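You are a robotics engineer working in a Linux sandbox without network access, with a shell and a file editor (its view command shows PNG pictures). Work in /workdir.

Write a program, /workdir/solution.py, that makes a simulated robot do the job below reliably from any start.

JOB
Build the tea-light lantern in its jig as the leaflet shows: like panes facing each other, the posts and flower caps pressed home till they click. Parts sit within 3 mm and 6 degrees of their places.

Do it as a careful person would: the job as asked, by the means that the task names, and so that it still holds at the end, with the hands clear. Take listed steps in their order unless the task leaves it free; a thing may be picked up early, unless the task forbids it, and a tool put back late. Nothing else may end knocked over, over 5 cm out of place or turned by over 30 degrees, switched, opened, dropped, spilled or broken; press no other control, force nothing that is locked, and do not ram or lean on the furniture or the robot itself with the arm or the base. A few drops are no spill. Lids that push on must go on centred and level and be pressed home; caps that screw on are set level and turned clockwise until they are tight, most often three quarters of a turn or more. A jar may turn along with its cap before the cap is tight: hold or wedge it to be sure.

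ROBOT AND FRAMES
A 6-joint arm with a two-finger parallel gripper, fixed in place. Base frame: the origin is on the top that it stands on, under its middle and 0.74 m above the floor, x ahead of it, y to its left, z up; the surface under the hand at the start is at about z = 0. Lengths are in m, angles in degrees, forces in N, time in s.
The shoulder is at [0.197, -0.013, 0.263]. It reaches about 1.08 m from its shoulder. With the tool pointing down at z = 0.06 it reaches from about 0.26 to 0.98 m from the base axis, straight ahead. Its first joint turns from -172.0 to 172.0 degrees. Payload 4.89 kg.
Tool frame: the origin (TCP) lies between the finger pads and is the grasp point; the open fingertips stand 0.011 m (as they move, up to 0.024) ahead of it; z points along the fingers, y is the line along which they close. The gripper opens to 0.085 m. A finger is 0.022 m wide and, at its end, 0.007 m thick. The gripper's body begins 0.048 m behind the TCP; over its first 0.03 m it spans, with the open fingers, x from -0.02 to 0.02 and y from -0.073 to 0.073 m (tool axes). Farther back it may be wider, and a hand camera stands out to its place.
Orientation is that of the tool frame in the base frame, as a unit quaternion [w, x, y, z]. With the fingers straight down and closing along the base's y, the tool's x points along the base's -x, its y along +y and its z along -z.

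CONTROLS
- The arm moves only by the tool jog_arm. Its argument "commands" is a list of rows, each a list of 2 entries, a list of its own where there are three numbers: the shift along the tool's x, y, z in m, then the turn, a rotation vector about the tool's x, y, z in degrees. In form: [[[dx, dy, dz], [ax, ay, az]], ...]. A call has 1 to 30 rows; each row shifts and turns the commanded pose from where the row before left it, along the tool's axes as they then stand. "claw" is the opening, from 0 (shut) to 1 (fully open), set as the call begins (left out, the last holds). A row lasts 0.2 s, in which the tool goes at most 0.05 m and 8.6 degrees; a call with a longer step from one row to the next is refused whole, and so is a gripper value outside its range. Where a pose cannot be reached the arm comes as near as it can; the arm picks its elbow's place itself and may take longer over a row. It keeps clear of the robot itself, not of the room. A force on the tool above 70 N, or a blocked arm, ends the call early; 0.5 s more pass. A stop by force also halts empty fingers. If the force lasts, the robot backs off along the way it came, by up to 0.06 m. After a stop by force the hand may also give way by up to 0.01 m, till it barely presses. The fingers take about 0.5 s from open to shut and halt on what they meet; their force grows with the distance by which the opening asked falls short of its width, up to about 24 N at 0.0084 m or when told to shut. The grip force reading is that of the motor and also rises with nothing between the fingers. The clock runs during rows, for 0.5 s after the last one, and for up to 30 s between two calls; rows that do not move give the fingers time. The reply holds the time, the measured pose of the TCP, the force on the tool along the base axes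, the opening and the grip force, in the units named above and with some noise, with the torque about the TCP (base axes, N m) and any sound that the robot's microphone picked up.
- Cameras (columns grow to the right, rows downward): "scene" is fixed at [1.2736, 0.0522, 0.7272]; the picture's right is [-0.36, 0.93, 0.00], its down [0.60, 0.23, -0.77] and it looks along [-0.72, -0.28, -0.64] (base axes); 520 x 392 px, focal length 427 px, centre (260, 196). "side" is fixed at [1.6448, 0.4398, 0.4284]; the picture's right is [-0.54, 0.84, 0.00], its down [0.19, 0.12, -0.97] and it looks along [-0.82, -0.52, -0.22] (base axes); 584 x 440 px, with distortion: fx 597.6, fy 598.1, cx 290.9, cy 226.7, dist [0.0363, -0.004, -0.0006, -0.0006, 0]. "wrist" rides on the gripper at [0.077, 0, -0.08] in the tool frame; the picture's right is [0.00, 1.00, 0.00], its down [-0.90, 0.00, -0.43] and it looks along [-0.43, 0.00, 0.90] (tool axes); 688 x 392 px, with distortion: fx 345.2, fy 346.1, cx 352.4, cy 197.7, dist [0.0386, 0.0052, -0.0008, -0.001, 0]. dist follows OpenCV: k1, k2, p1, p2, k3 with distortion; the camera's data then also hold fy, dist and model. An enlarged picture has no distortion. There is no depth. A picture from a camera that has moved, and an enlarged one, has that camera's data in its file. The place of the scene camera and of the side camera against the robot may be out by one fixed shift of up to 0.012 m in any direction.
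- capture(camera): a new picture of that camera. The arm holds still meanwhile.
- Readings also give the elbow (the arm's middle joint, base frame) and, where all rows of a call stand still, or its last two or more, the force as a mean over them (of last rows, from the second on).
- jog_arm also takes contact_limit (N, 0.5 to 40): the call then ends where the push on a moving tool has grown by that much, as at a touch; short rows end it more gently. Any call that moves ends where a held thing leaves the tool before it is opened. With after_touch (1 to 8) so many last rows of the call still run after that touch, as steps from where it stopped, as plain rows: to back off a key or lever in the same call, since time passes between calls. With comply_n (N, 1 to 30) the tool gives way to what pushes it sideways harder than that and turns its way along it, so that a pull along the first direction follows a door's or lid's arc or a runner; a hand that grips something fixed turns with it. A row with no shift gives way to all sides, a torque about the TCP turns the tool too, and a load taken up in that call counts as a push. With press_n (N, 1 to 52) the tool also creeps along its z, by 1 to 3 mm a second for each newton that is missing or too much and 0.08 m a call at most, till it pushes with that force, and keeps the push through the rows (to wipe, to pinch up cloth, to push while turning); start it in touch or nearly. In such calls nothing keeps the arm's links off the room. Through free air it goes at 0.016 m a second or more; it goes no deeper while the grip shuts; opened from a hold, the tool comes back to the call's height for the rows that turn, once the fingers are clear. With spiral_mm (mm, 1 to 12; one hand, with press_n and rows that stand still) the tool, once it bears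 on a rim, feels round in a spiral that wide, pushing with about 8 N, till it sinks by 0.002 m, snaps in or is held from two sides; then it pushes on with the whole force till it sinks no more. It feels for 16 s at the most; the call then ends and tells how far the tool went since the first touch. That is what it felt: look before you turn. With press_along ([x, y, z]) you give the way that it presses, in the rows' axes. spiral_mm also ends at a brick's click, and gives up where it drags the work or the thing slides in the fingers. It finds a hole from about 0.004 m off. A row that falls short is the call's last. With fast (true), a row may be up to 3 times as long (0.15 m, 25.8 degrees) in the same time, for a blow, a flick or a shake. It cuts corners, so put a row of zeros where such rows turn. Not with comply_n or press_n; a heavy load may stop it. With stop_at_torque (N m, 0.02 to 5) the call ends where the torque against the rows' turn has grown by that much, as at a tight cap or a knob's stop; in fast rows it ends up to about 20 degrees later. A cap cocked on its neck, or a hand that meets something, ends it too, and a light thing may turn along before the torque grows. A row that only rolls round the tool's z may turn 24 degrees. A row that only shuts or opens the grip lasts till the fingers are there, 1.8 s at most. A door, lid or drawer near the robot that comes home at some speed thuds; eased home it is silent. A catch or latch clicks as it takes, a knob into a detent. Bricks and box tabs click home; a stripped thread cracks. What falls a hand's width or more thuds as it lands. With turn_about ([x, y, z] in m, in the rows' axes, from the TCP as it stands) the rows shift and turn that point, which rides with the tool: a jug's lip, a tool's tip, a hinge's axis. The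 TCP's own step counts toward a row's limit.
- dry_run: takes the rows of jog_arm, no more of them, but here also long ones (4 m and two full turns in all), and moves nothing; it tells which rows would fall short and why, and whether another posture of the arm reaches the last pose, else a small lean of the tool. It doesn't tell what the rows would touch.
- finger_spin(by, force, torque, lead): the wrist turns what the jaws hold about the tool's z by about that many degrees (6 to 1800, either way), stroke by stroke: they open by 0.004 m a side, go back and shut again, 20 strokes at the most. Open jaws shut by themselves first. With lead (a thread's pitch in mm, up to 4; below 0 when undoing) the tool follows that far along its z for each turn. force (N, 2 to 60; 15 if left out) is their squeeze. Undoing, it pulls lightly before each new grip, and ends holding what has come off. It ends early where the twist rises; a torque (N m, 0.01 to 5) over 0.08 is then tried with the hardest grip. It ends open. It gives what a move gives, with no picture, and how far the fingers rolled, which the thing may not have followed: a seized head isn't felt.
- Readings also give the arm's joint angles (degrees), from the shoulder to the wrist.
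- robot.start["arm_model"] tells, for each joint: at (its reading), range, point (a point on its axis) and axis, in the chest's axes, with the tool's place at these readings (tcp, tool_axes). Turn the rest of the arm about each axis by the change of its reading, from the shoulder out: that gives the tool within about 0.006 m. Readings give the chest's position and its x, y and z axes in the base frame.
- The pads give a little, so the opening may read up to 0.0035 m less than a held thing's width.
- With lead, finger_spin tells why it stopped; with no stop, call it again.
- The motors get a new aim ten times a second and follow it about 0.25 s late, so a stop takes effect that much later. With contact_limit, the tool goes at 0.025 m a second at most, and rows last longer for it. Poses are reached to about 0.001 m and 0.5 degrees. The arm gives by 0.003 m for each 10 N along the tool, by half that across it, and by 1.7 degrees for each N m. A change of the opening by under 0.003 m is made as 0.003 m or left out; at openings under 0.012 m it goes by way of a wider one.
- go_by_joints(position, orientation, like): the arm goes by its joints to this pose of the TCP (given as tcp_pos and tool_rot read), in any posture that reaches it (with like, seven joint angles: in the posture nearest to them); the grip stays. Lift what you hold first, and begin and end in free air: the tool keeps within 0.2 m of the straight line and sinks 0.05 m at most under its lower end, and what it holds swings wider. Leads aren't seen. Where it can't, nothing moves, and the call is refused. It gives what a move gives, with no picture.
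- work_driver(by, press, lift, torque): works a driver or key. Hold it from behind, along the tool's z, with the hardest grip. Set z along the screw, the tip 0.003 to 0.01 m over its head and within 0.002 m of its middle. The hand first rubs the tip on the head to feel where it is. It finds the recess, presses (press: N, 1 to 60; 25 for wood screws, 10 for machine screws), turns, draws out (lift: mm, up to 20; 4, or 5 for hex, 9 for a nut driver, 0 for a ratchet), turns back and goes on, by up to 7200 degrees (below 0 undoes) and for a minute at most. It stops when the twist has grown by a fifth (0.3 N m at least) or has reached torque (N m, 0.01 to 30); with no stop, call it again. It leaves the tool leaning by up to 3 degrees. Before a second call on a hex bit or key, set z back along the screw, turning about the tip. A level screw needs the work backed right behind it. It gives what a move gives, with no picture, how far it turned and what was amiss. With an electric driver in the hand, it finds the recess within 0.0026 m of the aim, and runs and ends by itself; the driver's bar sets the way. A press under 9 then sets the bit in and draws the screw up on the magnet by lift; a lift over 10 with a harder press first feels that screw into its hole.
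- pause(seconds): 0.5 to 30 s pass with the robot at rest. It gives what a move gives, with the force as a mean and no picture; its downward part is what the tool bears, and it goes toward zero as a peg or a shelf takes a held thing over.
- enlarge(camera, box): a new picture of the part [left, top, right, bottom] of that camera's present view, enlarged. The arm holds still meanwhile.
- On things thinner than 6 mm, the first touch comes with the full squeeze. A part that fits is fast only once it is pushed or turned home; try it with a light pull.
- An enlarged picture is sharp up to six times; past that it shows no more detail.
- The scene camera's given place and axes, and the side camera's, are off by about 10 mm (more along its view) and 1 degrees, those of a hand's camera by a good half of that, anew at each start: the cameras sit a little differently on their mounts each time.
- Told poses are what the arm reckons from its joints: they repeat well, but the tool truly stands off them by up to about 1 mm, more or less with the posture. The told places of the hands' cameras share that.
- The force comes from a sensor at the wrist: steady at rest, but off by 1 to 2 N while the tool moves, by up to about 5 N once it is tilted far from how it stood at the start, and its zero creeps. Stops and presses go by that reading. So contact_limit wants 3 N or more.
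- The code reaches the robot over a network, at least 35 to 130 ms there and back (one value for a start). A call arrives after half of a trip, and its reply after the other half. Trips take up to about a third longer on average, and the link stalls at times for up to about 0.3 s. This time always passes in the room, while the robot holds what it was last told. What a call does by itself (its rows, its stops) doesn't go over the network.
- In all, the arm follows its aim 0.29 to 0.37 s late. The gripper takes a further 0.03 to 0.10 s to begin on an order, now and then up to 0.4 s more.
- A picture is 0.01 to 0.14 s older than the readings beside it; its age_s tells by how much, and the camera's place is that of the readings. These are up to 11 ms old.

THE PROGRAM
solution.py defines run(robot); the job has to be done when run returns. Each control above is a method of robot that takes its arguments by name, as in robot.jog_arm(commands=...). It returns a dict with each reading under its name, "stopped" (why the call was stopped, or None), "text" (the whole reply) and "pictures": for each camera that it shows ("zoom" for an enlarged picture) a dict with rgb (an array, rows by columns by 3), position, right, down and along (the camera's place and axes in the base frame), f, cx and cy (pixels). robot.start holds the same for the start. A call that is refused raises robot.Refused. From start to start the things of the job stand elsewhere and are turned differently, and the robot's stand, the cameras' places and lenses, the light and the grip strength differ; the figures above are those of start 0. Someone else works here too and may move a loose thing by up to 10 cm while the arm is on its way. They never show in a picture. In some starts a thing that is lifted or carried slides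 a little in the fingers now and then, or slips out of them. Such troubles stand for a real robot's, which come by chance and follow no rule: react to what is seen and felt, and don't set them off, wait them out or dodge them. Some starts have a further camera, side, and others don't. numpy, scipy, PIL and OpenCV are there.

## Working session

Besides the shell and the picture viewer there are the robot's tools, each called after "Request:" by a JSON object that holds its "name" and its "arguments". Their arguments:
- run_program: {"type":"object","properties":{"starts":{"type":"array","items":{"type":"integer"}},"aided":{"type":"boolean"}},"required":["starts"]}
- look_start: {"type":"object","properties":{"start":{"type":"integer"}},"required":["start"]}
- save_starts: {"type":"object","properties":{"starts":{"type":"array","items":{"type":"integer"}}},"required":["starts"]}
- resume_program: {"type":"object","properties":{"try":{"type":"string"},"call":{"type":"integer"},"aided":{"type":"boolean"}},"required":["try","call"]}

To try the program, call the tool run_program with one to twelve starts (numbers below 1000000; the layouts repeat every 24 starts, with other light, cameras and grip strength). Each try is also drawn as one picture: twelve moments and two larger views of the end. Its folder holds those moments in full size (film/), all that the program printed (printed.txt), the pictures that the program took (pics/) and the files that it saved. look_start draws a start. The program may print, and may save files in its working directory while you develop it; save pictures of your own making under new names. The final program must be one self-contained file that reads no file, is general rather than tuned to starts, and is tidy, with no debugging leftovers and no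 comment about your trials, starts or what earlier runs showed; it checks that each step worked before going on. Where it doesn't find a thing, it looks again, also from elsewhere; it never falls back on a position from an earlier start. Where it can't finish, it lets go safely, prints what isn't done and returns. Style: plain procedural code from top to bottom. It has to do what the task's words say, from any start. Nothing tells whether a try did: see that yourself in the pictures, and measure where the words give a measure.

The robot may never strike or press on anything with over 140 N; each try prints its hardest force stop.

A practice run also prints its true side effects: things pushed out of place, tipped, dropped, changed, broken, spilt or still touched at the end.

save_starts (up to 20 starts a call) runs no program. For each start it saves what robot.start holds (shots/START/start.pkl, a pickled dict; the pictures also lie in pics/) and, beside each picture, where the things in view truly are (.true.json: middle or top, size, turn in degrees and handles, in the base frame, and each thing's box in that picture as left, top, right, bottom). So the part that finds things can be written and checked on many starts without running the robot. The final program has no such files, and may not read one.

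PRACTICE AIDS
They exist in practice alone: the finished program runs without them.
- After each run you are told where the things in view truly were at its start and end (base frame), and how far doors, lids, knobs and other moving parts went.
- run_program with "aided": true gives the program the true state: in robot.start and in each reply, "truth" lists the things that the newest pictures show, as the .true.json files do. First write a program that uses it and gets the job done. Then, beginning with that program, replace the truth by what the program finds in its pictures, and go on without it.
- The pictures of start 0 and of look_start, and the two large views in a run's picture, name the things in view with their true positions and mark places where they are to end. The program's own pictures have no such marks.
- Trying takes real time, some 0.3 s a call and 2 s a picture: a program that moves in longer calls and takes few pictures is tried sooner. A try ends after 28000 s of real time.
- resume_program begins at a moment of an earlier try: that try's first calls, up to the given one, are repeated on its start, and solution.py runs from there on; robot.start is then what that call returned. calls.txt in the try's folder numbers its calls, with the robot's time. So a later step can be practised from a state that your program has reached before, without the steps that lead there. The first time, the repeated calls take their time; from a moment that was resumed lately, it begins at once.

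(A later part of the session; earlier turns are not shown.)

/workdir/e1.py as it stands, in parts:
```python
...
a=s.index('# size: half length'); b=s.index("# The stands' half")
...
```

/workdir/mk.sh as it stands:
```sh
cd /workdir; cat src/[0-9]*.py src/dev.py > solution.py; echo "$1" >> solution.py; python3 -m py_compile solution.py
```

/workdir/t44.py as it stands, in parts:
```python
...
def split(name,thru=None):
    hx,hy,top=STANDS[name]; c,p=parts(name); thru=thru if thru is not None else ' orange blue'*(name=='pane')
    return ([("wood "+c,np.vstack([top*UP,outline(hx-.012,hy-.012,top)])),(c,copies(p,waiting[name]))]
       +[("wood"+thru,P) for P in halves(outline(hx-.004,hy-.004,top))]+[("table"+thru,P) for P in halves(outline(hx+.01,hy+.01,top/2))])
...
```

View /workdir/runs/059_start145/film.png

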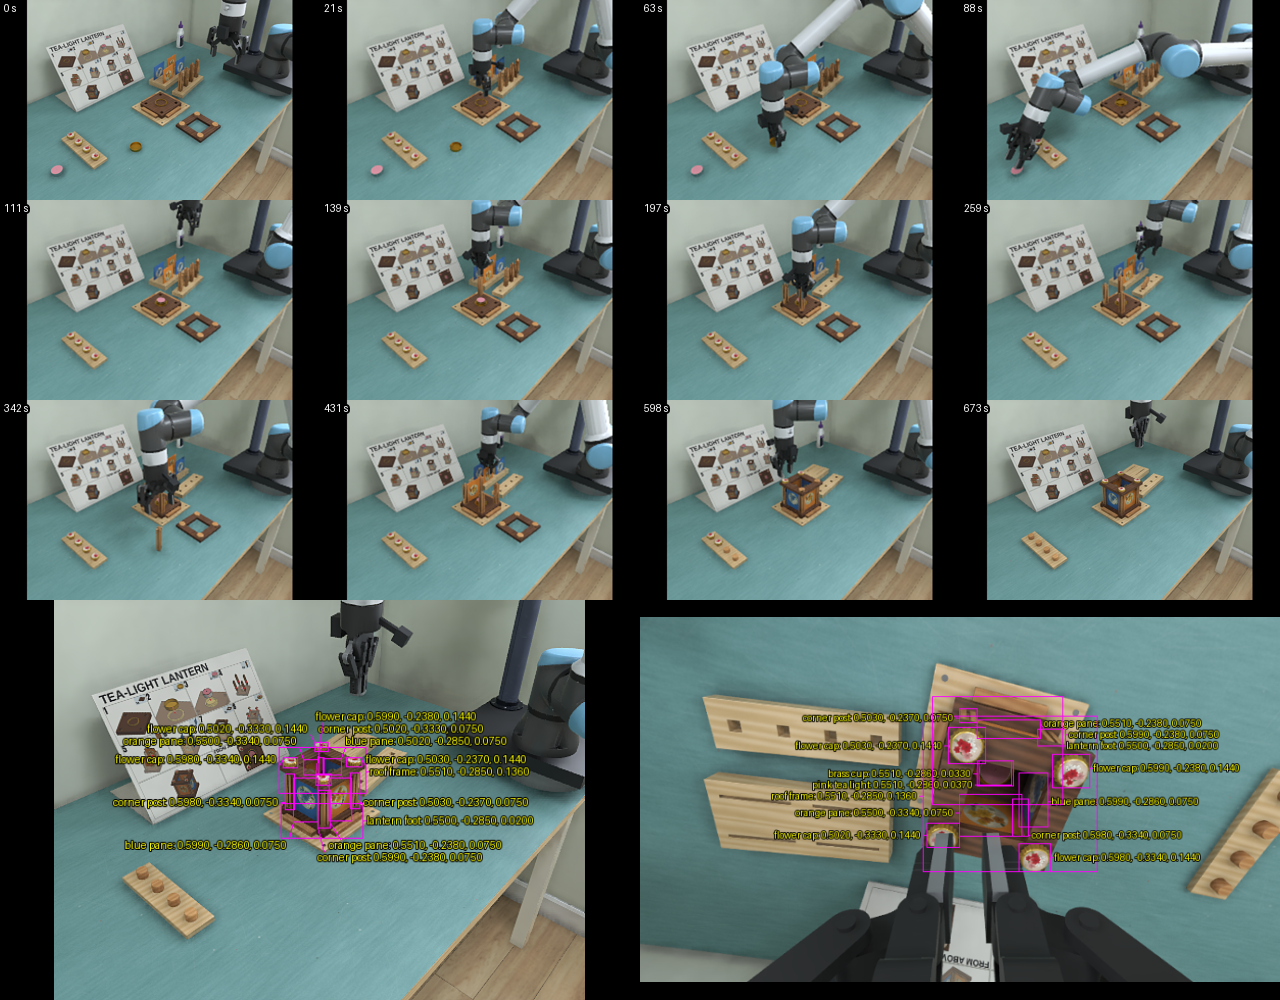

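Request:
{"name": "run_program", "arguments": {"starts": [146,147,148,149,150,151,152,153,154,155,156,157]}}

```text
start 146: the program ran to its end; ended at 562 s after 358 calls; force stops 0; side effects: none; picture: runs/060_start146/film.png
truly, at the start (base frame, m): brass cup middle [0.639, -0.122, 0.006], turned 7.0 degrees; pink tea light middle [0.542, -0.1, 0.008], turned -101.0 degrees; orange pane middle [0.394, -0.388, 0.054], turned -175.0 degrees; blue pane middle [0.279, -0.399, 0.054], turned -175.0 degrees; orange pane middle [0.284, -0.456, 0.054], turned -175.0 degrees; blue pane middle [0.399, -0.445, 0.054], turned -175.0 degrees; roof frame middle [0.715, -0.258, 0.011], turned -177.0 degrees; corner post middle [0.406, -0.176, 0.068], turned 163.0 degrees; corner post middle [0.354, -0.16, 0.068], turned 163.0 degrees; corner post middle [0.301, -0.144, 0.068], turned 163.0 degrees; corner post middle [0.249, -0.128, 0.068], turned 163.0 degrees; flower cap middle [0.924, -0.175, 0.026], turned 167.0 degrees; flower cap middle [0.912, -0.226, 0.026], turned -143.0 degrees; flower cap middle [0.9, -0.276, 0.026], turned -93.0 degrees; flower cap middle [0.889, -0.327, 0.026], turned -43.0 degrees; lantern foot middle [0.55, -0.285, 0.02], turned 180.0 degrees
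truly, at the end (base frame, m): brass cup middle [0.551, -0.286, 0.033], turned -7.0 degrees; pink tea light middle [0.551, -0.285, 0.037], turned -130.0 degrees; orange pane middle [0.551, -0.333, 0.075], turned -180.0 degrees; blue pane middle [0.503, -0.286, 0.075], turned -90.0 degrees; orange pane middle [0.551, -0.238, 0.075], turned -180.0 degrees; blue pane middle [0.599, -0.286, 0.075], turned -90.0 degrees; roof frame middle [0.551, -0.286, 0.136], turned -180.0 degrees; corner post middle [0.503, -0.334, 0.075], turned 179.0 degrees; corner post middle [0.599, -0.334, 0.075], turned -180.0 degrees; corner post middle [0.599, -0.238, 0.075], turned 180.0 degrees; corner post middle [0.503, -0.238, 0.075], turned 180.0 degrees; flower cap middle [0.599, -0.334, 0.144], turned 135.0 degrees; flower cap middle [0.503, -0.334, 0.144], turned -145.0 degrees; flower cap middle [0.599, -0.238, 0.144], turned -96.0 degrees; flower cap middle [0.503, -0.238, 0.144], turned -60.0 degrees; lantern foot middle [0.551, -0.286, 0.02], turned -180.0 degrees
The roof frame: it slipped out of the fingers.
The lantern is built.

start 147: the program ran to its end; ended at 517 s after 344 calls; force stops 0; side effects: none; picture: runs/060_start147/film.png
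truly, at the start (base frame, m): brass cup middle [0.364, -0.585, 0.006], turned -99.0 degrees; pink tea light middle [0.043, -0.666, 0.008], turned -97.0 degrees; orange pane middle [0.353, -0.836, 0.054], turned -112.0 degrees; blue pane middle [0.311, -0.943, 0.054], turned -112.0 degrees; orange pane middle [0.364, -0.964, 0.054], turned -112.0 degrees; blue pane middle [0.406, -0.857, 0.054], turned -112.0 degrees; roof frame middle [0.155, -0.288, 0.011], turned 85.0 degrees; corner post middle [0.077, -0.747, 0.068], turned -73.0 degrees; corner post middle [0.093, -0.799, 0.068], turned -73.0 degrees; corner post middle [0.109, -0.852, 0.068], turned -73.0 degrees; corner post middle [0.125, -0.905, 0.068], turned -73.0 degrees; flower cap middle [0.296, -0.265, 0.026], turned -106.0 degrees; flower cap middle [0.345, -0.279, 0.026], turned -56.0 degrees; flower cap middle [0.395, -0.294, 0.026], turned -6.0 degrees; flower cap middle [0.445, -0.308, 0.026], turned 44.0 degrees; post stand middle [0.101, -0.826, 0.01], turned -73.0 degrees
truly, at the end (base frame, m): brass cup middle [0.236, -0.601, 0.033], turned -115.0 degrees; pink tea light middle [0.236, -0.601, 0.037], turned -81.0 degrees; orange pane middle [0.283, -0.601, 0.075], turned -90.0 degrees; blue pane middle [0.234, -0.649, 0.075], turned 180.0 degrees; orange pane middle [0.187, -0.601, 0.075], turned 90.0 degrees; blue pane middle [0.236, -0.553, 0.075], turned -180.0 degrees; roof frame middle [0.234, -0.601, 0.136], turned 90.0 degrees; corner post middle [0.283, -0.553, 0.075], turned -90.0 degrees; corner post middle [0.283, -0.649, 0.075], turned -90.0 degrees; corner post middle [0.187, -0.553, 0.075], turned -90.0 degrees; corner post middle [0.187, -0.649, 0.075], turned -90.0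 degrees; flower cap middle [0.282, -0.649, 0.144], turned -105.0 degrees; flower cap middle [0.282, -0.553, 0.144], turned -55.0 degrees; flower cap middle [0.186, -0.553, 0.144], turned -50.0 degrees; flower cap middle [0.186, -0.649, 0.144], turned 15.0 degrees; lantern foot middle [0.235, -0.601, 0.02], turned -90.0 degrees
The lantern is built.

start 148: the program ran to its end; ended at 530 s after 339 calls; force stops 0; side effects: none; picture: runs/060_start148/film.png
truly, at the start (base frame, m): brass cup middle [0.708, -0.192, 0.006], turned 113.0 degrees; pink tea light middle [0.751, -0.099, 0.008], turned 116.0 degrees; orange pane middle [0.34, -0.332, 0.054], turned -150.0 degrees; blue pane middle [0.241, -0.39, 0.054], turned -150.0 degrees; orange pane middle [0.27, -0.439, 0.054], turned -150.0 degrees; blue pane middle [0.369, -0.381, 0.054], turned -150.0 degrees; roof frame middle [0.783, -0.421, 0.011], turned 94.0 degrees; corner post middle [0.474, -0.085, 0.068], turned -155.0 degrees; corner post middle [0.424, -0.108, 0.068], turned -155.0 degrees; corner post middle [0.374, -0.131, 0.068], turned -155.0 degrees; corner post middle [0.324, -0.155, 0.068], turned -155.0 degrees; flower cap middle [0.965, -0.148, 0.026], turned 168.0 degrees; flower cap middle [0.955, -0.199, 0.026], turned -142.0 degrees; flower cap middle [0.944, -0.25, 0.026], turned -92.0 degrees; flower cap middle [0.933, -0.301, 0.026], turned -42.0 degrees; lantern foot middle [0.55, -0.285, 0.02], turned 180.0 degrees
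truly, at the end (base frame, m): brass cup middle [0.552, -0.286, 0.033], turned 131.0 degrees; pink tea light middle [0.552, -0.286, 0.037], turned 72.0 degrees; orange pane middle [0.551, -0.334, 0.075], turned -180.0 degrees; blue pane middle [0.503, -0.286, 0.075], turned -90.0 degrees; orange pane middle [0.55, -0.238, 0.075], turned -180.0 degrees; blue pane middle [0.599, -0.286, 0.075], turned -90.0 degrees; roof frame middle [0.551, -0.286, 0.136], turned 90.0 degrees; corner post middle [0.598, -0.237, 0.075], turned -180.0 degrees; corner post middle [0.599, -0.333, 0.075], turned 179.0 degrees; corner post middle [0.503, -0.334, 0.075], turned -180.0 degrees; corner post middle [0.502, -0.238, 0.075], turned 180.0 degrees; flower cap middle [0.503, -0.238, 0.144], turned 135.0 degrees; flower cap middle [0.599, -0.238, 0.144], turned -161.0 degrees; flower cap middle [0.599, -0.334, 0.144], turned -109.0 degrees; flower cap middle [0.503, -0.334, 0.144], turned -60.0 degrees; lantern foot middle [0.551, -0.286, 0.02], turned -180.0 degrees
The cup: it slipped out of the fingers.
The lantern is built.

start 149: the program ran to its end; ended at 525 s after 344 calls; force stops 0; side effects: none; picture: runs/060_start149/film.png
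truly, at the start (base frame, m): brass cup middle [0.412, -0.315, 0.006], turned -73.0 degrees; pink tea light middle [0.283, 0.003, 0.008], turned -91.0 degrees; orange pane middle [0.815, -0.124, 0.054], turned 9.0 degrees; blue pane middle [0.928, -0.106, 0.054], turned 9.0 degrees; orange pane middle [0.919, -0.05, 0.054], turned 9.0 degrees; blue pane middle [0.806, -0.068, 0.054], turned 9.0 degrees; roof frame middle [0.434, -0.055, 0.011], turned -111.0 degrees; corner post middle [0.812, -0.309, 0.068], turned 0.0 degrees; corner post middle [0.867, -0.31, 0.068], turned 0.0 degrees; corner post middle [0.922, -0.31, 0.068], turned 0.0 degrees; corner post middle [0.977, -0.31, 0.068], turned 0.0 degrees; flower cap middle [0.278, -0.353, 0.026], turned 5.0 degrees; flower cap middle [0.273, -0.301, 0.026], turned 55.0 degrees; flower cap middle [0.269, -0.25, 0.026], turned 105.0 degrees; flower cap middle [0.265, -0.198, 0.026], turned 155.0 degrees; leaflet middle [0.539, 0.17, 0.133], turned -4.0 degrees
truly, at the end (base frame, m): brass cup middle [0.601, -0.165, 0.033], turned -47.0 degrees; pink tea light middle [0.601, -0.165, 0.037], turned -89.0 degrees; orange pane middle [0.6, -0.118, 0.075], turned 0.0 degrees; blue pane middle [0.648, -0.166, 0.075], turned -90.0 degrees; orange pane middle [0.6, -0.214, 0.075], turned 0.0 degrees; blue pane middle [0.553, -0.165, 0.075], turned -90.0 degrees; roof frame middle [0.601, -0.166, 0.136], turned -90.0 degrees; corner post middle [0.649, -0.118, 0.075], turned 0.0 degrees; corner post middle [0.553, -0.117, 0.075], turned -1.0 degrees; corner post middle [0.552, -0.213, 0.075], turned 0.0 degrees; corner post middle [0.648, -0.214, 0.075], turned 90.0 degrees; flower cap middle [0.649, -0.118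, 0.144], turned 75.0 degrees; flower cap middle [0.553, -0.118, 0.144], turned 126.0 degrees; flower cap middle [0.553, -0.214, 0.144], turned 145.0 degrees; flower cap middle [0.649, -0.214, 0.144], turned -135.0 degrees; lantern foot middle [0.6, -0.165, 0.02], turned 0.0 degrees
The lantern is built.

start 150: the program ran to its end; ended at 2061 s after 1068 calls; force stops 0; side effects: lantern foot was pushed out of place; picture: runs/060_start150/film.png
truly, at the start (base frame, m): brass cup middle [0.408, -0.417, 0.006], turned -55.0 degrees; pink tea light middle [0.271, -0.133, 0.008], turned -59.0 degrees; orange pane middle [0.801, -0.295, 0.054], turned -58.0 degrees; blue pane middle [0.861, -0.393, 0.054], turned -58.0 degrees; orange pane middle [0.91, -0.363, 0.054], turned -58.0 degrees; blue pane middle [0.849, -0.265, 0.054], turned -58.0 degrees; roof frame middle [0.453, -0.137, 0.011], turned -137.0 degrees; corner post middle [0.632, -0.52, 0.068], turned -28.0 degrees; corner post middle [0.68, -0.546, 0.068], turned -28.0 degrees; corner post middle [0.728, -0.572, 0.068], turned -28.0 degrees; corner post middle [0.777, -0.598, 0.068], turned -28.0 degrees; flower cap middle [0.364, 0.054, 0.026], turned -69.0 degrees; flower cap middle [0.412, 0.073, 0.026], turned -19.0 degrees; flower cap middle [0.46, 0.092, 0.026], turned 31.0 degrees; flower cap middle [0.509, 0.111, 0.026], turned 81.0 degrees; lantern foot middle [0.591, -0.258, 0.02], turned -45.0 degrees
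truly, at the end (base frame, m): brass cup middle [0.566, -0.268, 0.045], turned -6.0 degrees; pink tea light middle [0.567, -0.267, 0.049], turned -68.0 degrees; orange pane middle [0.594, -0.23, 0.087], turned -36.0 degrees; blue pane middle [0.604, -0.297, 0.087], turned -126.0 degrees; orange pane middle [0.537, -0.308, 0.087], turned -36.0 degrees; blue pane middle [0.526, -0.241, 0.087], turned -126.0 degrees; roof frame middle [0.603, -0.063, 0.011], turned 150.0 degrees; corner post middle [0.555, -0.202, 0.087], turned -36.0 degrees; corner post middle [0.632, -0.258, 0.087], turned -36.0 degrees; corner post middle [0.498, -0.28, 0.087], turned -36.0 degrees; corner post middle [0.576, -0.336, 0.087], turned 54.0 degrees; flower cap middle [0.364, 0.054, 0.026], turned -69.0 degrees; flower cap middle [0.668, -0.046, 0.003], turned 72.0 degrees; flower cap middle [0.602, -0.042, 0.003], turned -36.0 degrees; flower cap middle [0.509, 0.111, 0.026], turned 81.0 degrees; leaflet middle [0.803, 0.007, 0.133], turned -43.0 degrees
The cup: it slipped out of the fingers.
The cap: it slipped out of the fingers.
The cap: the arm has no free way.
The cap: it was not found again.
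The cap: the fingers did not close on it.
The cap: it has to be put down and taken anew.
The cap: it has to be put down and taken anew.
The cap: it does not sit right.
The cap: it was not found again.
The cap: it slipped out of the fingers.
The cap: the fingers met something on their way down.
The cap: the fingers met something on their way down.
The cap: the fingers met something on their way down.
The cap: the fingers met something on their way down.
Stopped, as the cap could not be set in. Not done: cap, cap, cap.

start 151: the program ran to its end; ended at 554 s after 352 calls; force stops 0; side effects: none; picture: runs/060_start151/film.png
truly, at the start (base frame, m): brass cup middle [0.472, 0.347, 0.006], turned -17.0 degrees; pink tea light middle [0.565, 0.422, 0.008], turned -103.0 degrees; orange pane middle [0.435, 0.005, 0.054], turned -117.0 degrees; blue pane middle [0.383, -0.098, 0.054], turned -117.0 degrees; orange pane middle [0.433, -0.124, 0.054], turned -117.0 degrees; blue pane middle [0.486, -0.021, 0.054], turned -117.0 degrees; roof frame middle [0.772, 0.324, 0.011], turned 106.0 degrees; corner post middle [0.4, 0.181, 0.068], turned -159.0 degrees; corner post middle [0.349, 0.161, 0.068], turned -159.0 degrees; corner post middle [0.297, 0.141, 0.068], turned -159.0 degrees; corner post middle [0.246, 0.121, 0.068], turned -159.0 degrees; flower cap middle [0.748, 0.584, 0.026], turned -138.0 degrees; flower cap middle [0.782, 0.545, 0.026], turned -88.0 degrees; flower cap middle [0.817, 0.506, 0.026], turned -38.0 degrees; flower cap middle [0.852, 0.468, 0.026], turned 12.0 degrees; lantern foot middle [0.59, 0.187, 0.02], turned -135.0 degrees
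truly, at the end (base frame, m): brass cup middle [0.591, 0.188, 0.033], turned -32.0 degrees; pink tea light middle [0.591, 0.188, 0.037], turned -118.0 degrees; orange pane middle [0.625, 0.154, 0.075], turned -135.0 degrees; blue pane middle [0.557, 0.154, 0.075], turned -45.0 degrees; orange pane middle [0.557, 0.222, 0.075], turned -135.0 degrees; blue pane middle [0.625, 0.222, 0.075], turned -45.0 degrees; roof frame middle [0.592, 0.188, 0.136], turned 135.0 degrees; corner post middle [0.591, 0.12, 0.075], turned -135.0 degrees; corner post middle [0.659, 0.187, 0.075], turned -135.0 degrees; corner post middle [0.591, 0.255, 0.075], turned -135.0 degrees; corner post middle [0.523, 0.188, 0.075], turned -136.0 degrees; flower cap middle [0.592, 0.12, 0.144], turned -180.0 degrees; flower cap middle [0.66, 0.188, 0.144], turned -115.0 degrees; flower cap middle [0.524, 0.188, 0.144], turned -50.0 degrees; flower cap middle [0.592, 0.256, 0.144], turned 0.0 degrees; lantern foot middle [0.591, 0.187, 0.02], turned -135.0 degrees
The lantern is built.

start 152: the program ran to its end; ended at 519 s after 340 calls; force stops 0; side effects: none; picture: runs/060_start152/film.png
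truly, at the start (base frame, m): brass cup middle [0.609, 0.002, 0.006], turned 20.0 degrees; pink tea light middle [0.84, 0.002, 0.008], turned -47.0 degrees; orange pane middle [0.338, -0.22, 0.054], turned -170.0 degrees; blue pane middle [0.225, -0.239, 0.054], turned -170.0 degrees; orange pane middle [0.234, -0.295, 0.054], turned -170.0 degrees; blue pane middle [0.348, -0.276, 0.054], turned -170.0 degrees; roof frame middle [0.801, -0.233, 0.011], turned -151.0 degrees; corner post middle [0.434, -0.057, 0.068], turned 151.0 degrees; corner post middle [0.386, -0.03, 0.068], turned 151.0 degrees; corner post middle [0.338, -0.003, 0.068], turned 151.0 degrees; corner post middle [0.29, 0.024, 0.068], turned 151.0 degrees; flower cap middle [0.951, -0.092, 0.026], turned -171.0 degrees; flower cap middle [0.959, -0.143, 0.026], turned -121.0 degrees; flower cap middle [0.967, -0.194, 0.026], turned -71.0 degrees; flower cap middle [0.975, -0.246, 0.026], turned -21.0 degrees; post stand middle [0.362, -0.017, 0.01], turned 151.0 degrees
truly, at the end (base frame, m): brass cup middle [0.55, -0.186, 0.033], turned 6.0 degrees; pink tea light middle [0.549, -0.186, 0.037], turned -47.0 degrees; orange pane middle [0.55, -0.233, 0.075], turned -179.0 degrees; blue pane middle [0.502, -0.186, 0.075], turned -90.0 degrees; orange pane middle [0.549, -0.137, 0.075], turned -180.0 degrees; blue pane middle [0.598, -0.185, 0.075], turned -90.0 degrees; roof frame middle [0.55, -0.185, 0.136], turned -180.0 degrees; corner post middle [0.502, -0.233, 0.075], turned -179.0 degrees; corner post middle [0.598, -0.233, 0.075], turned -180.0 degrees; corner post middle [0.597, -0.137, 0.075], turned -180.0 degrees; corner post middle [0.501, -0.137, 0.075], turned -179.0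 degrees; flower cap middle [0.502, -0.233, 0.144], turned 165.0 degrees; flower cap middle [0.598, -0.233, 0.144], turned -146.0 degrees; flower cap middle [0.502, -0.137, 0.144], turned -80.0 degrees; flower cap middle [0.598, -0.137, 0.144], turned 0.0 degrees; lantern foot middle [0.549, -0.185, 0.02], turned -180.0 degrees
The lantern is built.

start 153: the program ran to its end; ended at 546 s after 341 calls; force stops 0; side effects: none; picture: runs/060_start153/film.png
truly, at the start (base frame, m): brass cup middle [0.791, -0.124, 0.006], turned 40.0 degrees; pink tea light middle [0.605, -0.102, 0.008], turned 65.0 degrees; orange pane middle [0.291, -0.339, 0.054], turned -161.0 degrees; blue pane middle [0.182, -0.377, 0.054], turned -161.0 degrees; orange pane middle [0.201, -0.431, 0.054], turned -161.0 degrees; blue pane middle [0.31, -0.393, 0.054], turned -161.0 degrees; roof frame middle [0.758, -0.317, 0.011], turned -58.0 degrees; corner post middle [0.419, -0.072, 0.068], turned -161.0 degrees; corner post middle [0.367, -0.089, 0.068], turned -161.0 degrees; corner post middle [0.315, -0.107, 0.068], turned -161.0 degrees; corner post middle [0.263, -0.125, 0.068], turned -161.0 degrees; flower cap middle [0.932, -0.213, 0.026], turned -178.0 degrees; flower cap middle [0.934, -0.265, 0.026], turned -128.0 degrees; flower cap middle [0.936, -0.317, 0.026], turned -78.0 degrees; flower cap middle [0.937, -0.369, 0.026], turned -28.0 degrees; post stand middle [0.341, -0.098, 0.01], turned -161.0 degrees
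truly, at the end (base frame, m): brass cup middle [0.55, -0.286, 0.033], turned 9.0 degrees; pink tea light middle [0.551, -0.286, 0.037], turned 34.0 degrees; orange pane middle [0.551, -0.238, 0.075], turned 180.0 degrees; blue pane middle [0.503, -0.286, 0.075], turned -90.0 degrees; orange pane middle [0.551, -0.334, 0.075], turned -180.0 degrees; blue pane middle [0.599, -0.286, 0.075], turned -90.0 degrees; roof frame middle [0.551, -0.286, 0.136], turned -90.0 degrees; corner post middle [0.502, -0.334, 0.075], turned 180.0 degrees; corner post middle [0.598, -0.334, 0.075], turned -180.0 degrees; corner post middle [0.598, -0.238, 0.075], turned 180.0 degrees; corner post middle [0.502, -0.238, 0.075], turned -180.0 degrees; flower cap middle [0.503, -0.334, 0.144], turned 165.0 degrees; flower cap middle [0.599, -0.334, 0.144], turned -145.0 degrees; flower cap middle [0.503, -0.238, 0.144], turned -95.0 degrees; flower cap middle [0.599, -0.238, 0.144], turned -61.0 degrees; lantern foot middle [0.55, -0.286, 0.02], turned 180.0 degrees
The lantern is built.

start 154: the program ran to its end; ended at 511 s after 340 calls; force stops 0; side effects: none; picture: runs/060_start154/film.png
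truly, at the start (base frame, m): brass cup middle [0.666, -0.038, 0.006], turned 130.0 degrees; pink tea light middle [0.634, -0.167, 0.008], turned 167.0 degrees; orange pane middle [0.38, -0.336, 0.054], turned 168.0 degrees; blue pane middle [0.267, -0.313, 0.054], turned 168.0 degrees; orange pane middle [0.256, -0.368, 0.054], turned 168.0 degrees; blue pane middle [0.368, -0.392, 0.054], turned 168.0 degrees; roof frame middle [0.733, -0.345, 0.011], turned 166.0 degrees; corner post middle [0.428, -0.09, 0.068], turned -155.0 degrees; corner post middle [0.378, -0.113, 0.068], turned -155.0 degrees; corner post middle [0.328, -0.135, 0.068], turned -155.0 degrees; corner post middle [0.278, -0.158, 0.068], turned -155.0 degrees; flower cap middle [0.872, -0.181, 0.026], turned -148.0 degrees; flower cap middle [0.899, -0.225, 0.026], turned -98.0 degrees; flower cap middle [0.927, -0.269, 0.026], turned -48.0 degrees; flower cap middle [0.955, -0.312, 0.026], turned 2.0 degrees; pane stand middle [0.318, -0.352, 0.013], turned 168.0 degrees
truly, at the end (base frame, m): brass cup middle [0.55, -0.285, 0.033], turned 102.0 degrees; pink tea light middle [0.55, -0.285, 0.037], turned -177.0 degrees; orange pane middle [0.551, -0.333, 0.075], turned -180.0 degrees; blue pane middle [0.503, -0.285, 0.075], turned -90.0 degrees; orange pane middle [0.551, -0.237, 0.075], turned -180.0 degrees; blue pane middle [0.599, -0.284, 0.075], turned -90.0 degrees; roof frame middle [0.551, -0.285, 0.136], turned -180.0 degrees; corner post middle [0.599, -0.333, 0.075], turned 180.0 degrees; corner post middle [0.503, -0.333, 0.075], turned -180.0 degrees; corner post middle [0.598, -0.237, 0.075], turned 180.0 degrees; corner post middle [0.502, -0.237, 0.075], turned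 -90.0 degrees; flower cap middle [0.503, -0.333, 0.144], turned -180.0 degrees; flower cap middle [0.599, -0.333, 0.144], turned -131.0 degrees; flower cap middle [0.599, -0.237, 0.144], turned -64.0 degrees; flower cap middle [0.503, -0.237, 0.144], turned -30.0 degrees; lantern foot middle [0.55, -0.285, 0.02], turned -180.0 degrees
The lantern is built.

start 155: the program ran to its end; ended at 525 s after 347 calls; force stops 0; side effects: none; picture: runs/060_start155/film.png
truly, at the start (base frame, m): brass cup middle [0.539, -0.423, 0.006], turned 175.0 degrees; pink tea light middle [0.712, -0.452, 0.008], turned -11.0 degrees; orange pane middle [0.337, -0.371, 0.054], turned 176.0 degrees; blue pane middle [0.222, -0.363, 0.054], turned 176.0 degrees; orange pane middle [0.218, -0.42, 0.054], turned 176.0 degrees; blue pane middle [0.333, -0.427, 0.054], turned 176.0 degrees; roof frame middle [0.677, -0.323, 0.011], turned 83.0 degrees; corner post middle [0.366, -0.232, 0.068], turned 151.0 degrees; corner post middle [0.318, -0.205, 0.068], turned 151.0 degrees; corner post middle [0.27, -0.178, 0.068], turned 151.0 degrees; corner post middle [0.222, -0.151, 0.068], turned 151.0 degrees; flower cap middle [0.882, -0.163, 0.026], turned -143.0 degrees; flower cap middle [0.913, -0.204, 0.026], turned -93.0 degrees; flower cap middle [0.945, -0.246, 0.026], turned -43.0 degrees; flower cap middle [0.976, -0.288, 0.026], turned 7.0 degrees; lantern foot middle [0.5, -0.285, 0.02], turned 180.0 degrees
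truly, at the end (base frame, m): brass cup middle [0.5, -0.286, 0.033], turned 176.0 degrees; pink tea light middle [0.5, -0.286, 0.037], turned -9.0 degrees; orange pane middle [0.499, -0.334, 0.075], turned 180.0 degrees; blue pane middle [0.452, -0.285, 0.075], turned -90.0 degrees; orange pane middle [0.5, -0.238, 0.075], turned 180.0 degrees; blue pane middle [0.548, -0.286, 0.075], turned -90.0 degrees; roof frame middle [0.501, -0.286, 0.136], turned 90.0 degrees; corner post middle [0.452, -0.333, 0.075], turned 180.0 degrees; corner post middle [0.548, -0.334, 0.075], turned -180.0 degrees; corner post middle [0.548, -0.238, 0.075], turned 180.0 degrees; corner post middle [0.452, -0.237, 0.075], turned 180.0 degrees; flower cap middle [0.453, -0.334, 0.144], turned 180.0 degrees; flower cap middle [0.549, -0.334, 0.144], turned -115.0 degrees; flower cap middle [0.549, -0.238, 0.144], turned -81.0 degrees; flower cap middle [0.453, -0.238, 0.144], turned -15.0 degrees; lantern foot middle [0.5, -0.285, 0.02], turned 180.0 degrees
The lantern is built.

start 156: the program ran to its end; ended at 494 s after 335 calls; force stops 0; side effects: none; picture: runs/060_start156/film.png
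truly, at the start (base frame, m): brass cup middle [0.742, -0.228, 0.006], turned -164.0 degrees; pink tea light middle [0.513, -0.02, 0.008], turned 72.0 degrees; orange pane middle [0.721, -0.388, 0.054], turned -44.0 degrees; blue pane middle [0.803, -0.469, 0.054], turned -44.0 degrees; orange pane middle [0.843, -0.428, 0.054], turned -44.0 degrees; blue pane middle [0.761, -0.347, 0.054], turned -44.0 degrees; roof frame middle [0.393, -0.374, 0.011], turned -51.0 degrees; corner post middle [0.563, -0.455, 0.068], turned -50.0 degrees; corner post middle [0.598, -0.498, 0.068], turned -50.0 degrees; corner post middle [0.633, -0.54, 0.068], turned -50.0 degrees; corner post middle [0.668, -0.583, 0.068], turned -50.0 degrees; flower cap middle [0.369, 0.028, 0.026], turned -63.0 degrees; flower cap middle [0.416, 0.052, 0.026], turned -13.0 degrees; flower cap middle [0.462, 0.076, 0.026], turned 37.0 degrees; flower cap middle [0.508, 0.1, 0.026], turned 87.0 degrees; lantern foot middle [0.591, -0.258, 0.02], turned -45.0 degrees
truly, at the end (base frame, m): brass cup middle [0.59, -0.259, 0.033], turned 180.0 degrees; pink tea light middle [0.59, -0.258, 0.037], turned 11.0 degrees; orange pane middle [0.625, -0.225, 0.075], turned -45.0 degrees; blue pane middle [0.625, -0.293, 0.075], turned 45.0 degrees; orange pane middle [0.557, -0.293, 0.075], turned -45.0 degrees; blue pane middle [0.557, -0.225, 0.075], turned -135.0 degrees; roof frame middle [0.591, -0.259, 0.136], turned -45.0 degrees; corner post middle [0.59, -0.326, 0.075], turned -45.0 degrees; corner post middle [0.523, -0.258, 0.075], turned -45.0 degrees; corner post middle [0.591, -0.191, 0.075], turned -45.0 degrees; corner post middle [0.659, -0.259, 0.075], turned -45.0 degrees; flower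 cap middle [0.591, -0.327, 0.144], turned -90.0 degrees; flower cap middle [0.659, -0.259, 0.144], turned -10.0 degrees; flower cap middle [0.591, -0.191, 0.144], turned 40.0 degrees; flower cap middle [0.523, -0.259, 0.144], turned 60.0 degrees; lantern foot middle [0.591, -0.258, 0.02], turned -45.0 degrees
The lantern is built.

start 157: the program ran to its end; ended at 515 s after 341 calls; force stops 0; side effects: none; picture: runs/060_start157/film.png
truly, at the start (base frame, m): brass cup middle [0.58, 0.385, 0.006], turned -74.0 degrees; pink tea light middle [0.637, 0.498, 0.008], turned 129.0 degrees; orange pane middle [0.466, 0.068, 0.054], turned -150.0 degrees; blue pane middle [0.366, 0.01, 0.054], turned -150.0 degrees; orange pane middle [0.395, -0.039, 0.054], turned -150.0 degrees; blue pane middle [0.494, 0.019, 0.054], turned -150.0 degrees; roof frame middle [0.78, 0.265, 0.011], turned 70.0 degrees; corner post middle [0.383, 0.192, 0.068], turned -131.0 degrees; corner post middle [0.347, 0.15, 0.068], turned -131.0 degrees; corner post middle [0.311, 0.109, 0.068], turned -131.0 degrees; corner post middle [0.275, 0.067, 0.068], turned -131.0 degrees; flower cap middle [0.775, 0.5, 0.026], turned -102.0 degrees; flower cap middle [0.826, 0.489, 0.026], turned -52.0 degrees; flower cap middle [0.877, 0.479, 0.026], turned -2.0 degrees; flower cap middle [0.928, 0.468, 0.026], turned 48.0 degrees; post stand middle [0.329, 0.129, 0.01], turned -131.0 degrees
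truly, at the end (base frame, m): brass cup middle [0.556, 0.223, 0.033], turned -90.0 degrees; pink tea light middle [0.556, 0.223, 0.037], turned 69.0 degrees; orange pane middle [0.522, 0.257, 0.075], turned -135.0 degrees; blue pane middle [0.521, 0.189, 0.075], turned -45.0 degrees; orange pane middle [0.59, 0.189, 0.075], turned -135.0 degrees; blue pane middle [0.59, 0.257, 0.075], turned -45.0 degrees; roof frame middle [0.557, 0.223, 0.136], turned 45.0 degrees; corner post middle [0.556, 0.155, 0.075], turned -135.0 degrees; corner post middle [0.624, 0.223, 0.075], turned -135.0 degrees; corner post middle [0.556, 0.291, 0.075], turned -135.0 degrees; corner post middle [0.488, 0.223, 0.075], turned -45.0 degrees; flower cap middle [0.557, 0.155, 0.144], turned -120.0 degrees; flower cap middle [0.625, 0.223, 0.144], turned -70.0 degrees; flower cap middle [0.557, 0.291, 0.144], turned -6.0 degrees; flower cap middle [0.489, 0.223, 0.144], turned 44.0 degrees; lantern foot middle [0.556, 0.223, 0.02], turned -135.0 degrees
The lantern is built.
```

View /workdir/runs/060_start150/film.png

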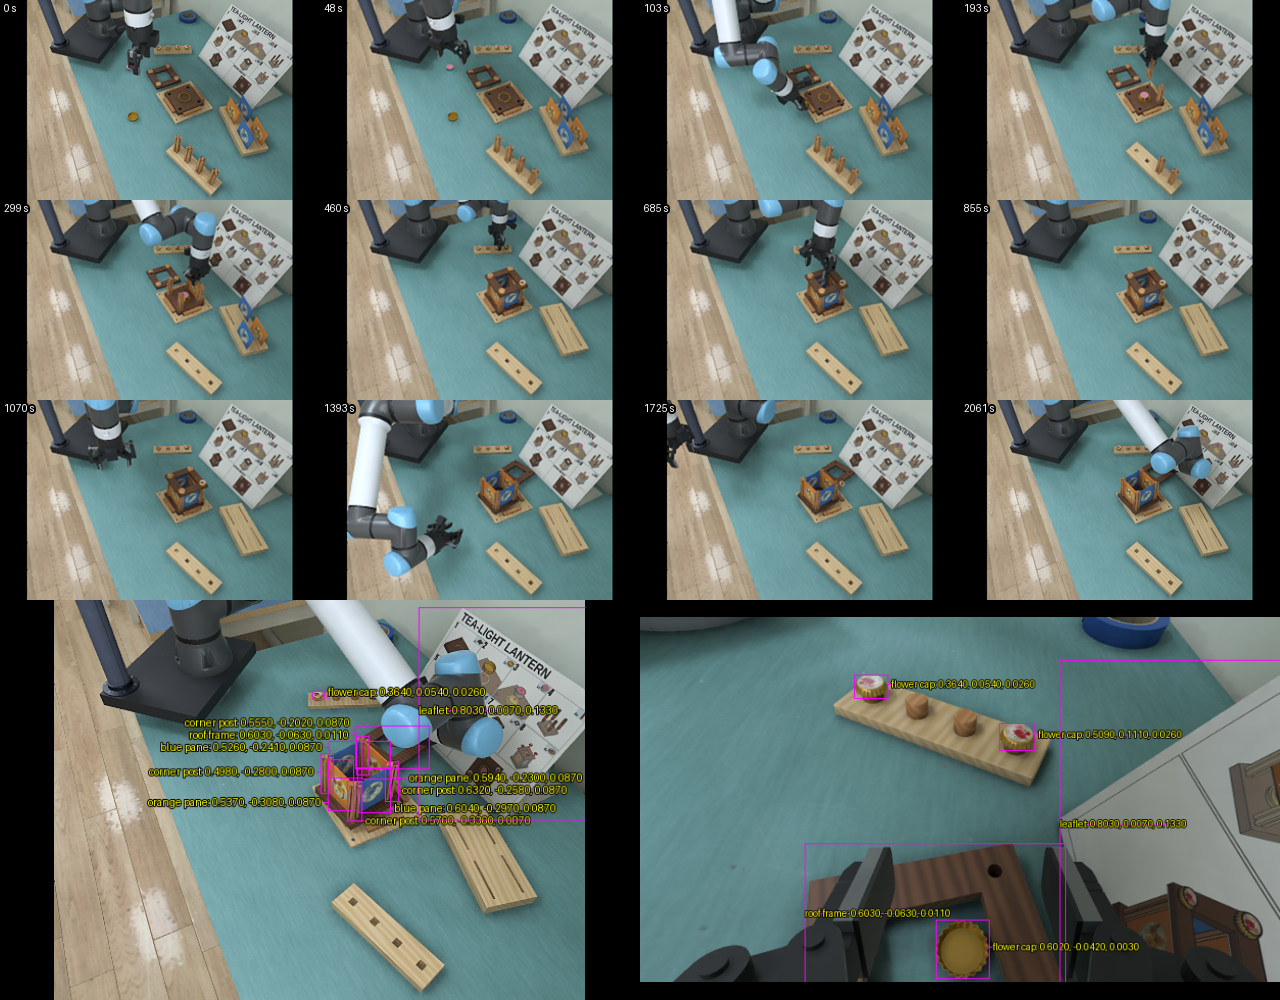

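```bash
cd /workdir && bash mk.sh ""
```

```text
(no output)
```

Request:
{"name": "run_program", "arguments": {"starts": [150], "aided": true}}

```text
start 150: the program ran to its end; ended at 506 s after 338 calls; force stops 0; side effects: none; picture: runs/061_start150/film.png
truly, at the start (base frame, m): brass cup middle [0.408, -0.417, 0.006], turned -55.0 degrees; pink tea light middle [0.271, -0.133, 0.008], turned -59.0 degrees; orange pane middle [0.801, -0.295, 0.054], turned -58.0 degrees; blue pane middle [0.861, -0.393, 0.054], turned -58.0 degrees; orange pane middle [0.91, -0.363, 0.054], turned -58.0 degrees; blue pane middle [0.849, -0.265, 0.054], turned -58.0 degrees; roof frame middle [0.453, -0.137, 0.011], turned -137.0 degrees; corner post middle [0.632, -0.52, 0.068], turned -28.0 degrees; corner post middle [0.68, -0.546, 0.068], turned -28.0 degrees; corner post middle [0.728, -0.572, 0.068], turned -28.0 degrees; corner post middle [0.777, -0.598, 0.068], turned -28.0 degrees; flower cap middle [0.364, 0.054, 0.026], turned -69.0 degrees; flower cap middle [0.412, 0.073, 0.026], turned -19.0 degrees; flower cap middle [0.46, 0.092, 0.026], turned 31.0 degrees; flower cap middle [0.509, 0.111, 0.026], turned 81.0 degrees; lantern foot middle [0.591, -0.258, 0.02], turned -45.0 degrees
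truly, at the end (base frame, m): brass cup middle [0.591, -0.258, 0.033], turned -26.0 degrees; pink tea light middle [0.591, -0.259, 0.037], turned -77.0 degrees; orange pane middle [0.625, -0.224, 0.075], turned -45.0 degrees; blue pane middle [0.625, -0.292, 0.075], turned -135.0 degrees; orange pane middle [0.557, -0.291, 0.075], turned -45.0 degrees; blue pane middle [0.556, -0.224, 0.075], turned -135.0 degrees; roof frame middle [0.591, -0.259, 0.136], turned -135.0 degrees; corner post middle [0.591, -0.19, 0.075], turned -45.0 degrees; corner post middle [0.659, -0.258, 0.075], turned -45.0 degrees; corner post middle [0.523, -0.258, 0.075], turned -45.0 degrees; corner post middle [0.591, -0.326, 0.075], turned 45.0 degrees; flower cap middle [0.591, -0.327, 0.144], turned -75.0 degrees; flower cap middle [0.659, -0.259, 0.144], turned -54.0 degrees; flower cap middle [0.591, -0.191, 0.144], turned -5.0 degrees; flower cap middle [0.523, -0.259, 0.144], turned 60.0 degrees; lantern foot middle [0.591, -0.258, 0.02], turned -45.0 degrees
The lantern is built.
```

```bash
cd /workdir && ls runs/060_start150 runs/060_start150/pics | head -12; ls runs/060_start150/pics/*.png | wc -l; awk '$2>440 && $2<720' runs/060_start150/calls.txt | awk '{printf "%s:%s:%s ",$1,$2,substr($4,1,3)}'; echo; cat runs/060_start150/pics/$(ls runs/060_start150/pics | grep wrist.json | tail -1)
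```

```text
runs/060_start150:
calls.txt
film
film.png
pics
printed.txt
solution.py

runs/060_start150/pics:
000_scene.json
000_scene.png
000_side.json
361
286:440.6:jog 287:441.7:jog 288:443.6:jog 289:443.6:enl 290:445.5:jog 291:447.2:jog 292:448.5:jog 293:449.4:jog 294:453.6:jog 295:453.6:cap 296:457.1:jog 297:457.1:enl 298:458.1:jog 299:459.8:jog 300:461.6:jog 301:462.9:jog 302:463.8:jog 303:466.9:jog 304:468.0:jog 305:468.9:jog 306:470.8:jog 307:470.8:enl 308:473.2:jog 309:473.2:cap 310:478.1:jog 311:478.1:cap 312:481.7:jog 313:481.8:cap 314:487.2:jog 315:487.3:cap 316:492.1:jog 317:492.2:cap 318:495.8:jog 319:495.8:cap 320:501.6:jog 321:501.6:cap 322:505.8:jog 323:505.9:cap 324:509.5:jog 325:509.7:cap 326:517.0:jog 327:517.1:cap 328:521.2:jog 329:521.4:cap 330:525.6:jog 331:525.6:cap 332:531.7:jog 333:531.7:enl 334:537.0:jog 335:537.1:enl 336:540.7:jog 337:540.8:enl 338:545.3:jog 339:546.2:jog 340:548.3:jog 341:548.4:enl 342:550.7:jog 343:550.7:cap 344:555.6:jog 345:555.6:cap 346:559.4:jog 347:559.5:cap 348:565.3:jog 349:565.4:cap 350:570.2:jog 351:570.2:cap 352:574.0:jog 353:574.1:cap 354:580.4:jog 355:580.4:cap 356:585.2:jog 357:585.3:cap 358:588.5:jog 359:588.5:cap 360:594.7:jog 361:594.8:enl 362:599.6:jog 363:599.6:enl 364:602.8:jog 365:602.9:enl 366:610.1:jog 367:610.1:cap 368:615.0:jog 369:615.0:cap 370:618.6:jog 371:618.7:cap 372:624.6:jog 373:624.7:cap 374:629.5:jog 375:629.5:cap 376:633.3:jog 377:633.4:cap 378:640.8:jog 379:640.9:cap 380:645.0:jog 381:645.1:cap 382:648.9:jog 383:649.0:cap 384:656.8:jog 385:656.8:cap 386:660.2:jog 387:660.3:cap 388:663.5:jog 389:663.5:cap 390:670.1:jog 391:670.2:cap 392:675.0:jog 393:675.0:cap 394:678.2:jog 395:678.3:cap 396:684.8:jog 397:684.8:enl 398:689.6:jog 399:689.7:enl 400:693.9:jog 401:693.9:enl 402:701.6:jog 403:701.6:cap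 404:705.8:jog 405:705.9:cap 406:709.5:jog 407:709.5:cap 408:718.9:jog 409:718.9:cap 
{"position": [0.7164, -0.0862, 0.3622], "right": [0.6452, -0.7641, -0.0024], "down": [-0.6884, -0.5826, 0.4321], "along": [-0.3315, -0.2771, -0.9019], "f": 345.2, "cx": 352.4, "cy": 197.7, "fy": 346.1, "dist": [0.0386, 0.0052, -0.0008, -0.001, 0], "model": "radial", "age_s": 0.028}
```

```bash
cd /workdir && cat > t53.py <<'E'
import cv2,numpy as np,json,glob,sys
d=sys.argv[1]; fs=sorted(glob.glob(d+'/pics/*.png'),key=lambda f:int(f.split('/')[-1].split('_')[0]))
calls=[l.split() for l in open(d+'/calls.txt')]; pc=[c for c in calls if c[3] in('capture','enlarge')]
fs=[f for f in fs if not f.split('/')[-1].startswith('000_')]
assert len(fs)==len(pc),(len(fs),len(pc))
lo,hi,cols=int(sys.argv[2]),int(sys.argv[3]),int(sys.argv[4]); step=int(sys.argv[5]) if len(sys.argv)>5 else 1
ims=[]
w=1400//cols
for f,c in list((f,c) for f,c in zip(fs,pc) if lo<=int(c[0])<=hi)[::step]:
    im=cv2.resize(cv2.imread(f),(w,w*392//688),interpolation=cv2.INTER_AREA); cv2.putText(im,c[0]+' '+c[1],(5,16),0,.5,(0,0,255),2); ims.append(im)
while len(ims)%cols: ims.append(ims[0]*0)
cv2.imwrite('pics/a.png',np.vstack([np.hstack(ims[i:i+cols]) for i in range(0,len(ims),cols)]))
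E
python3 t53.py runs/060_start150 289 365 4
```

```text
(no output)
```

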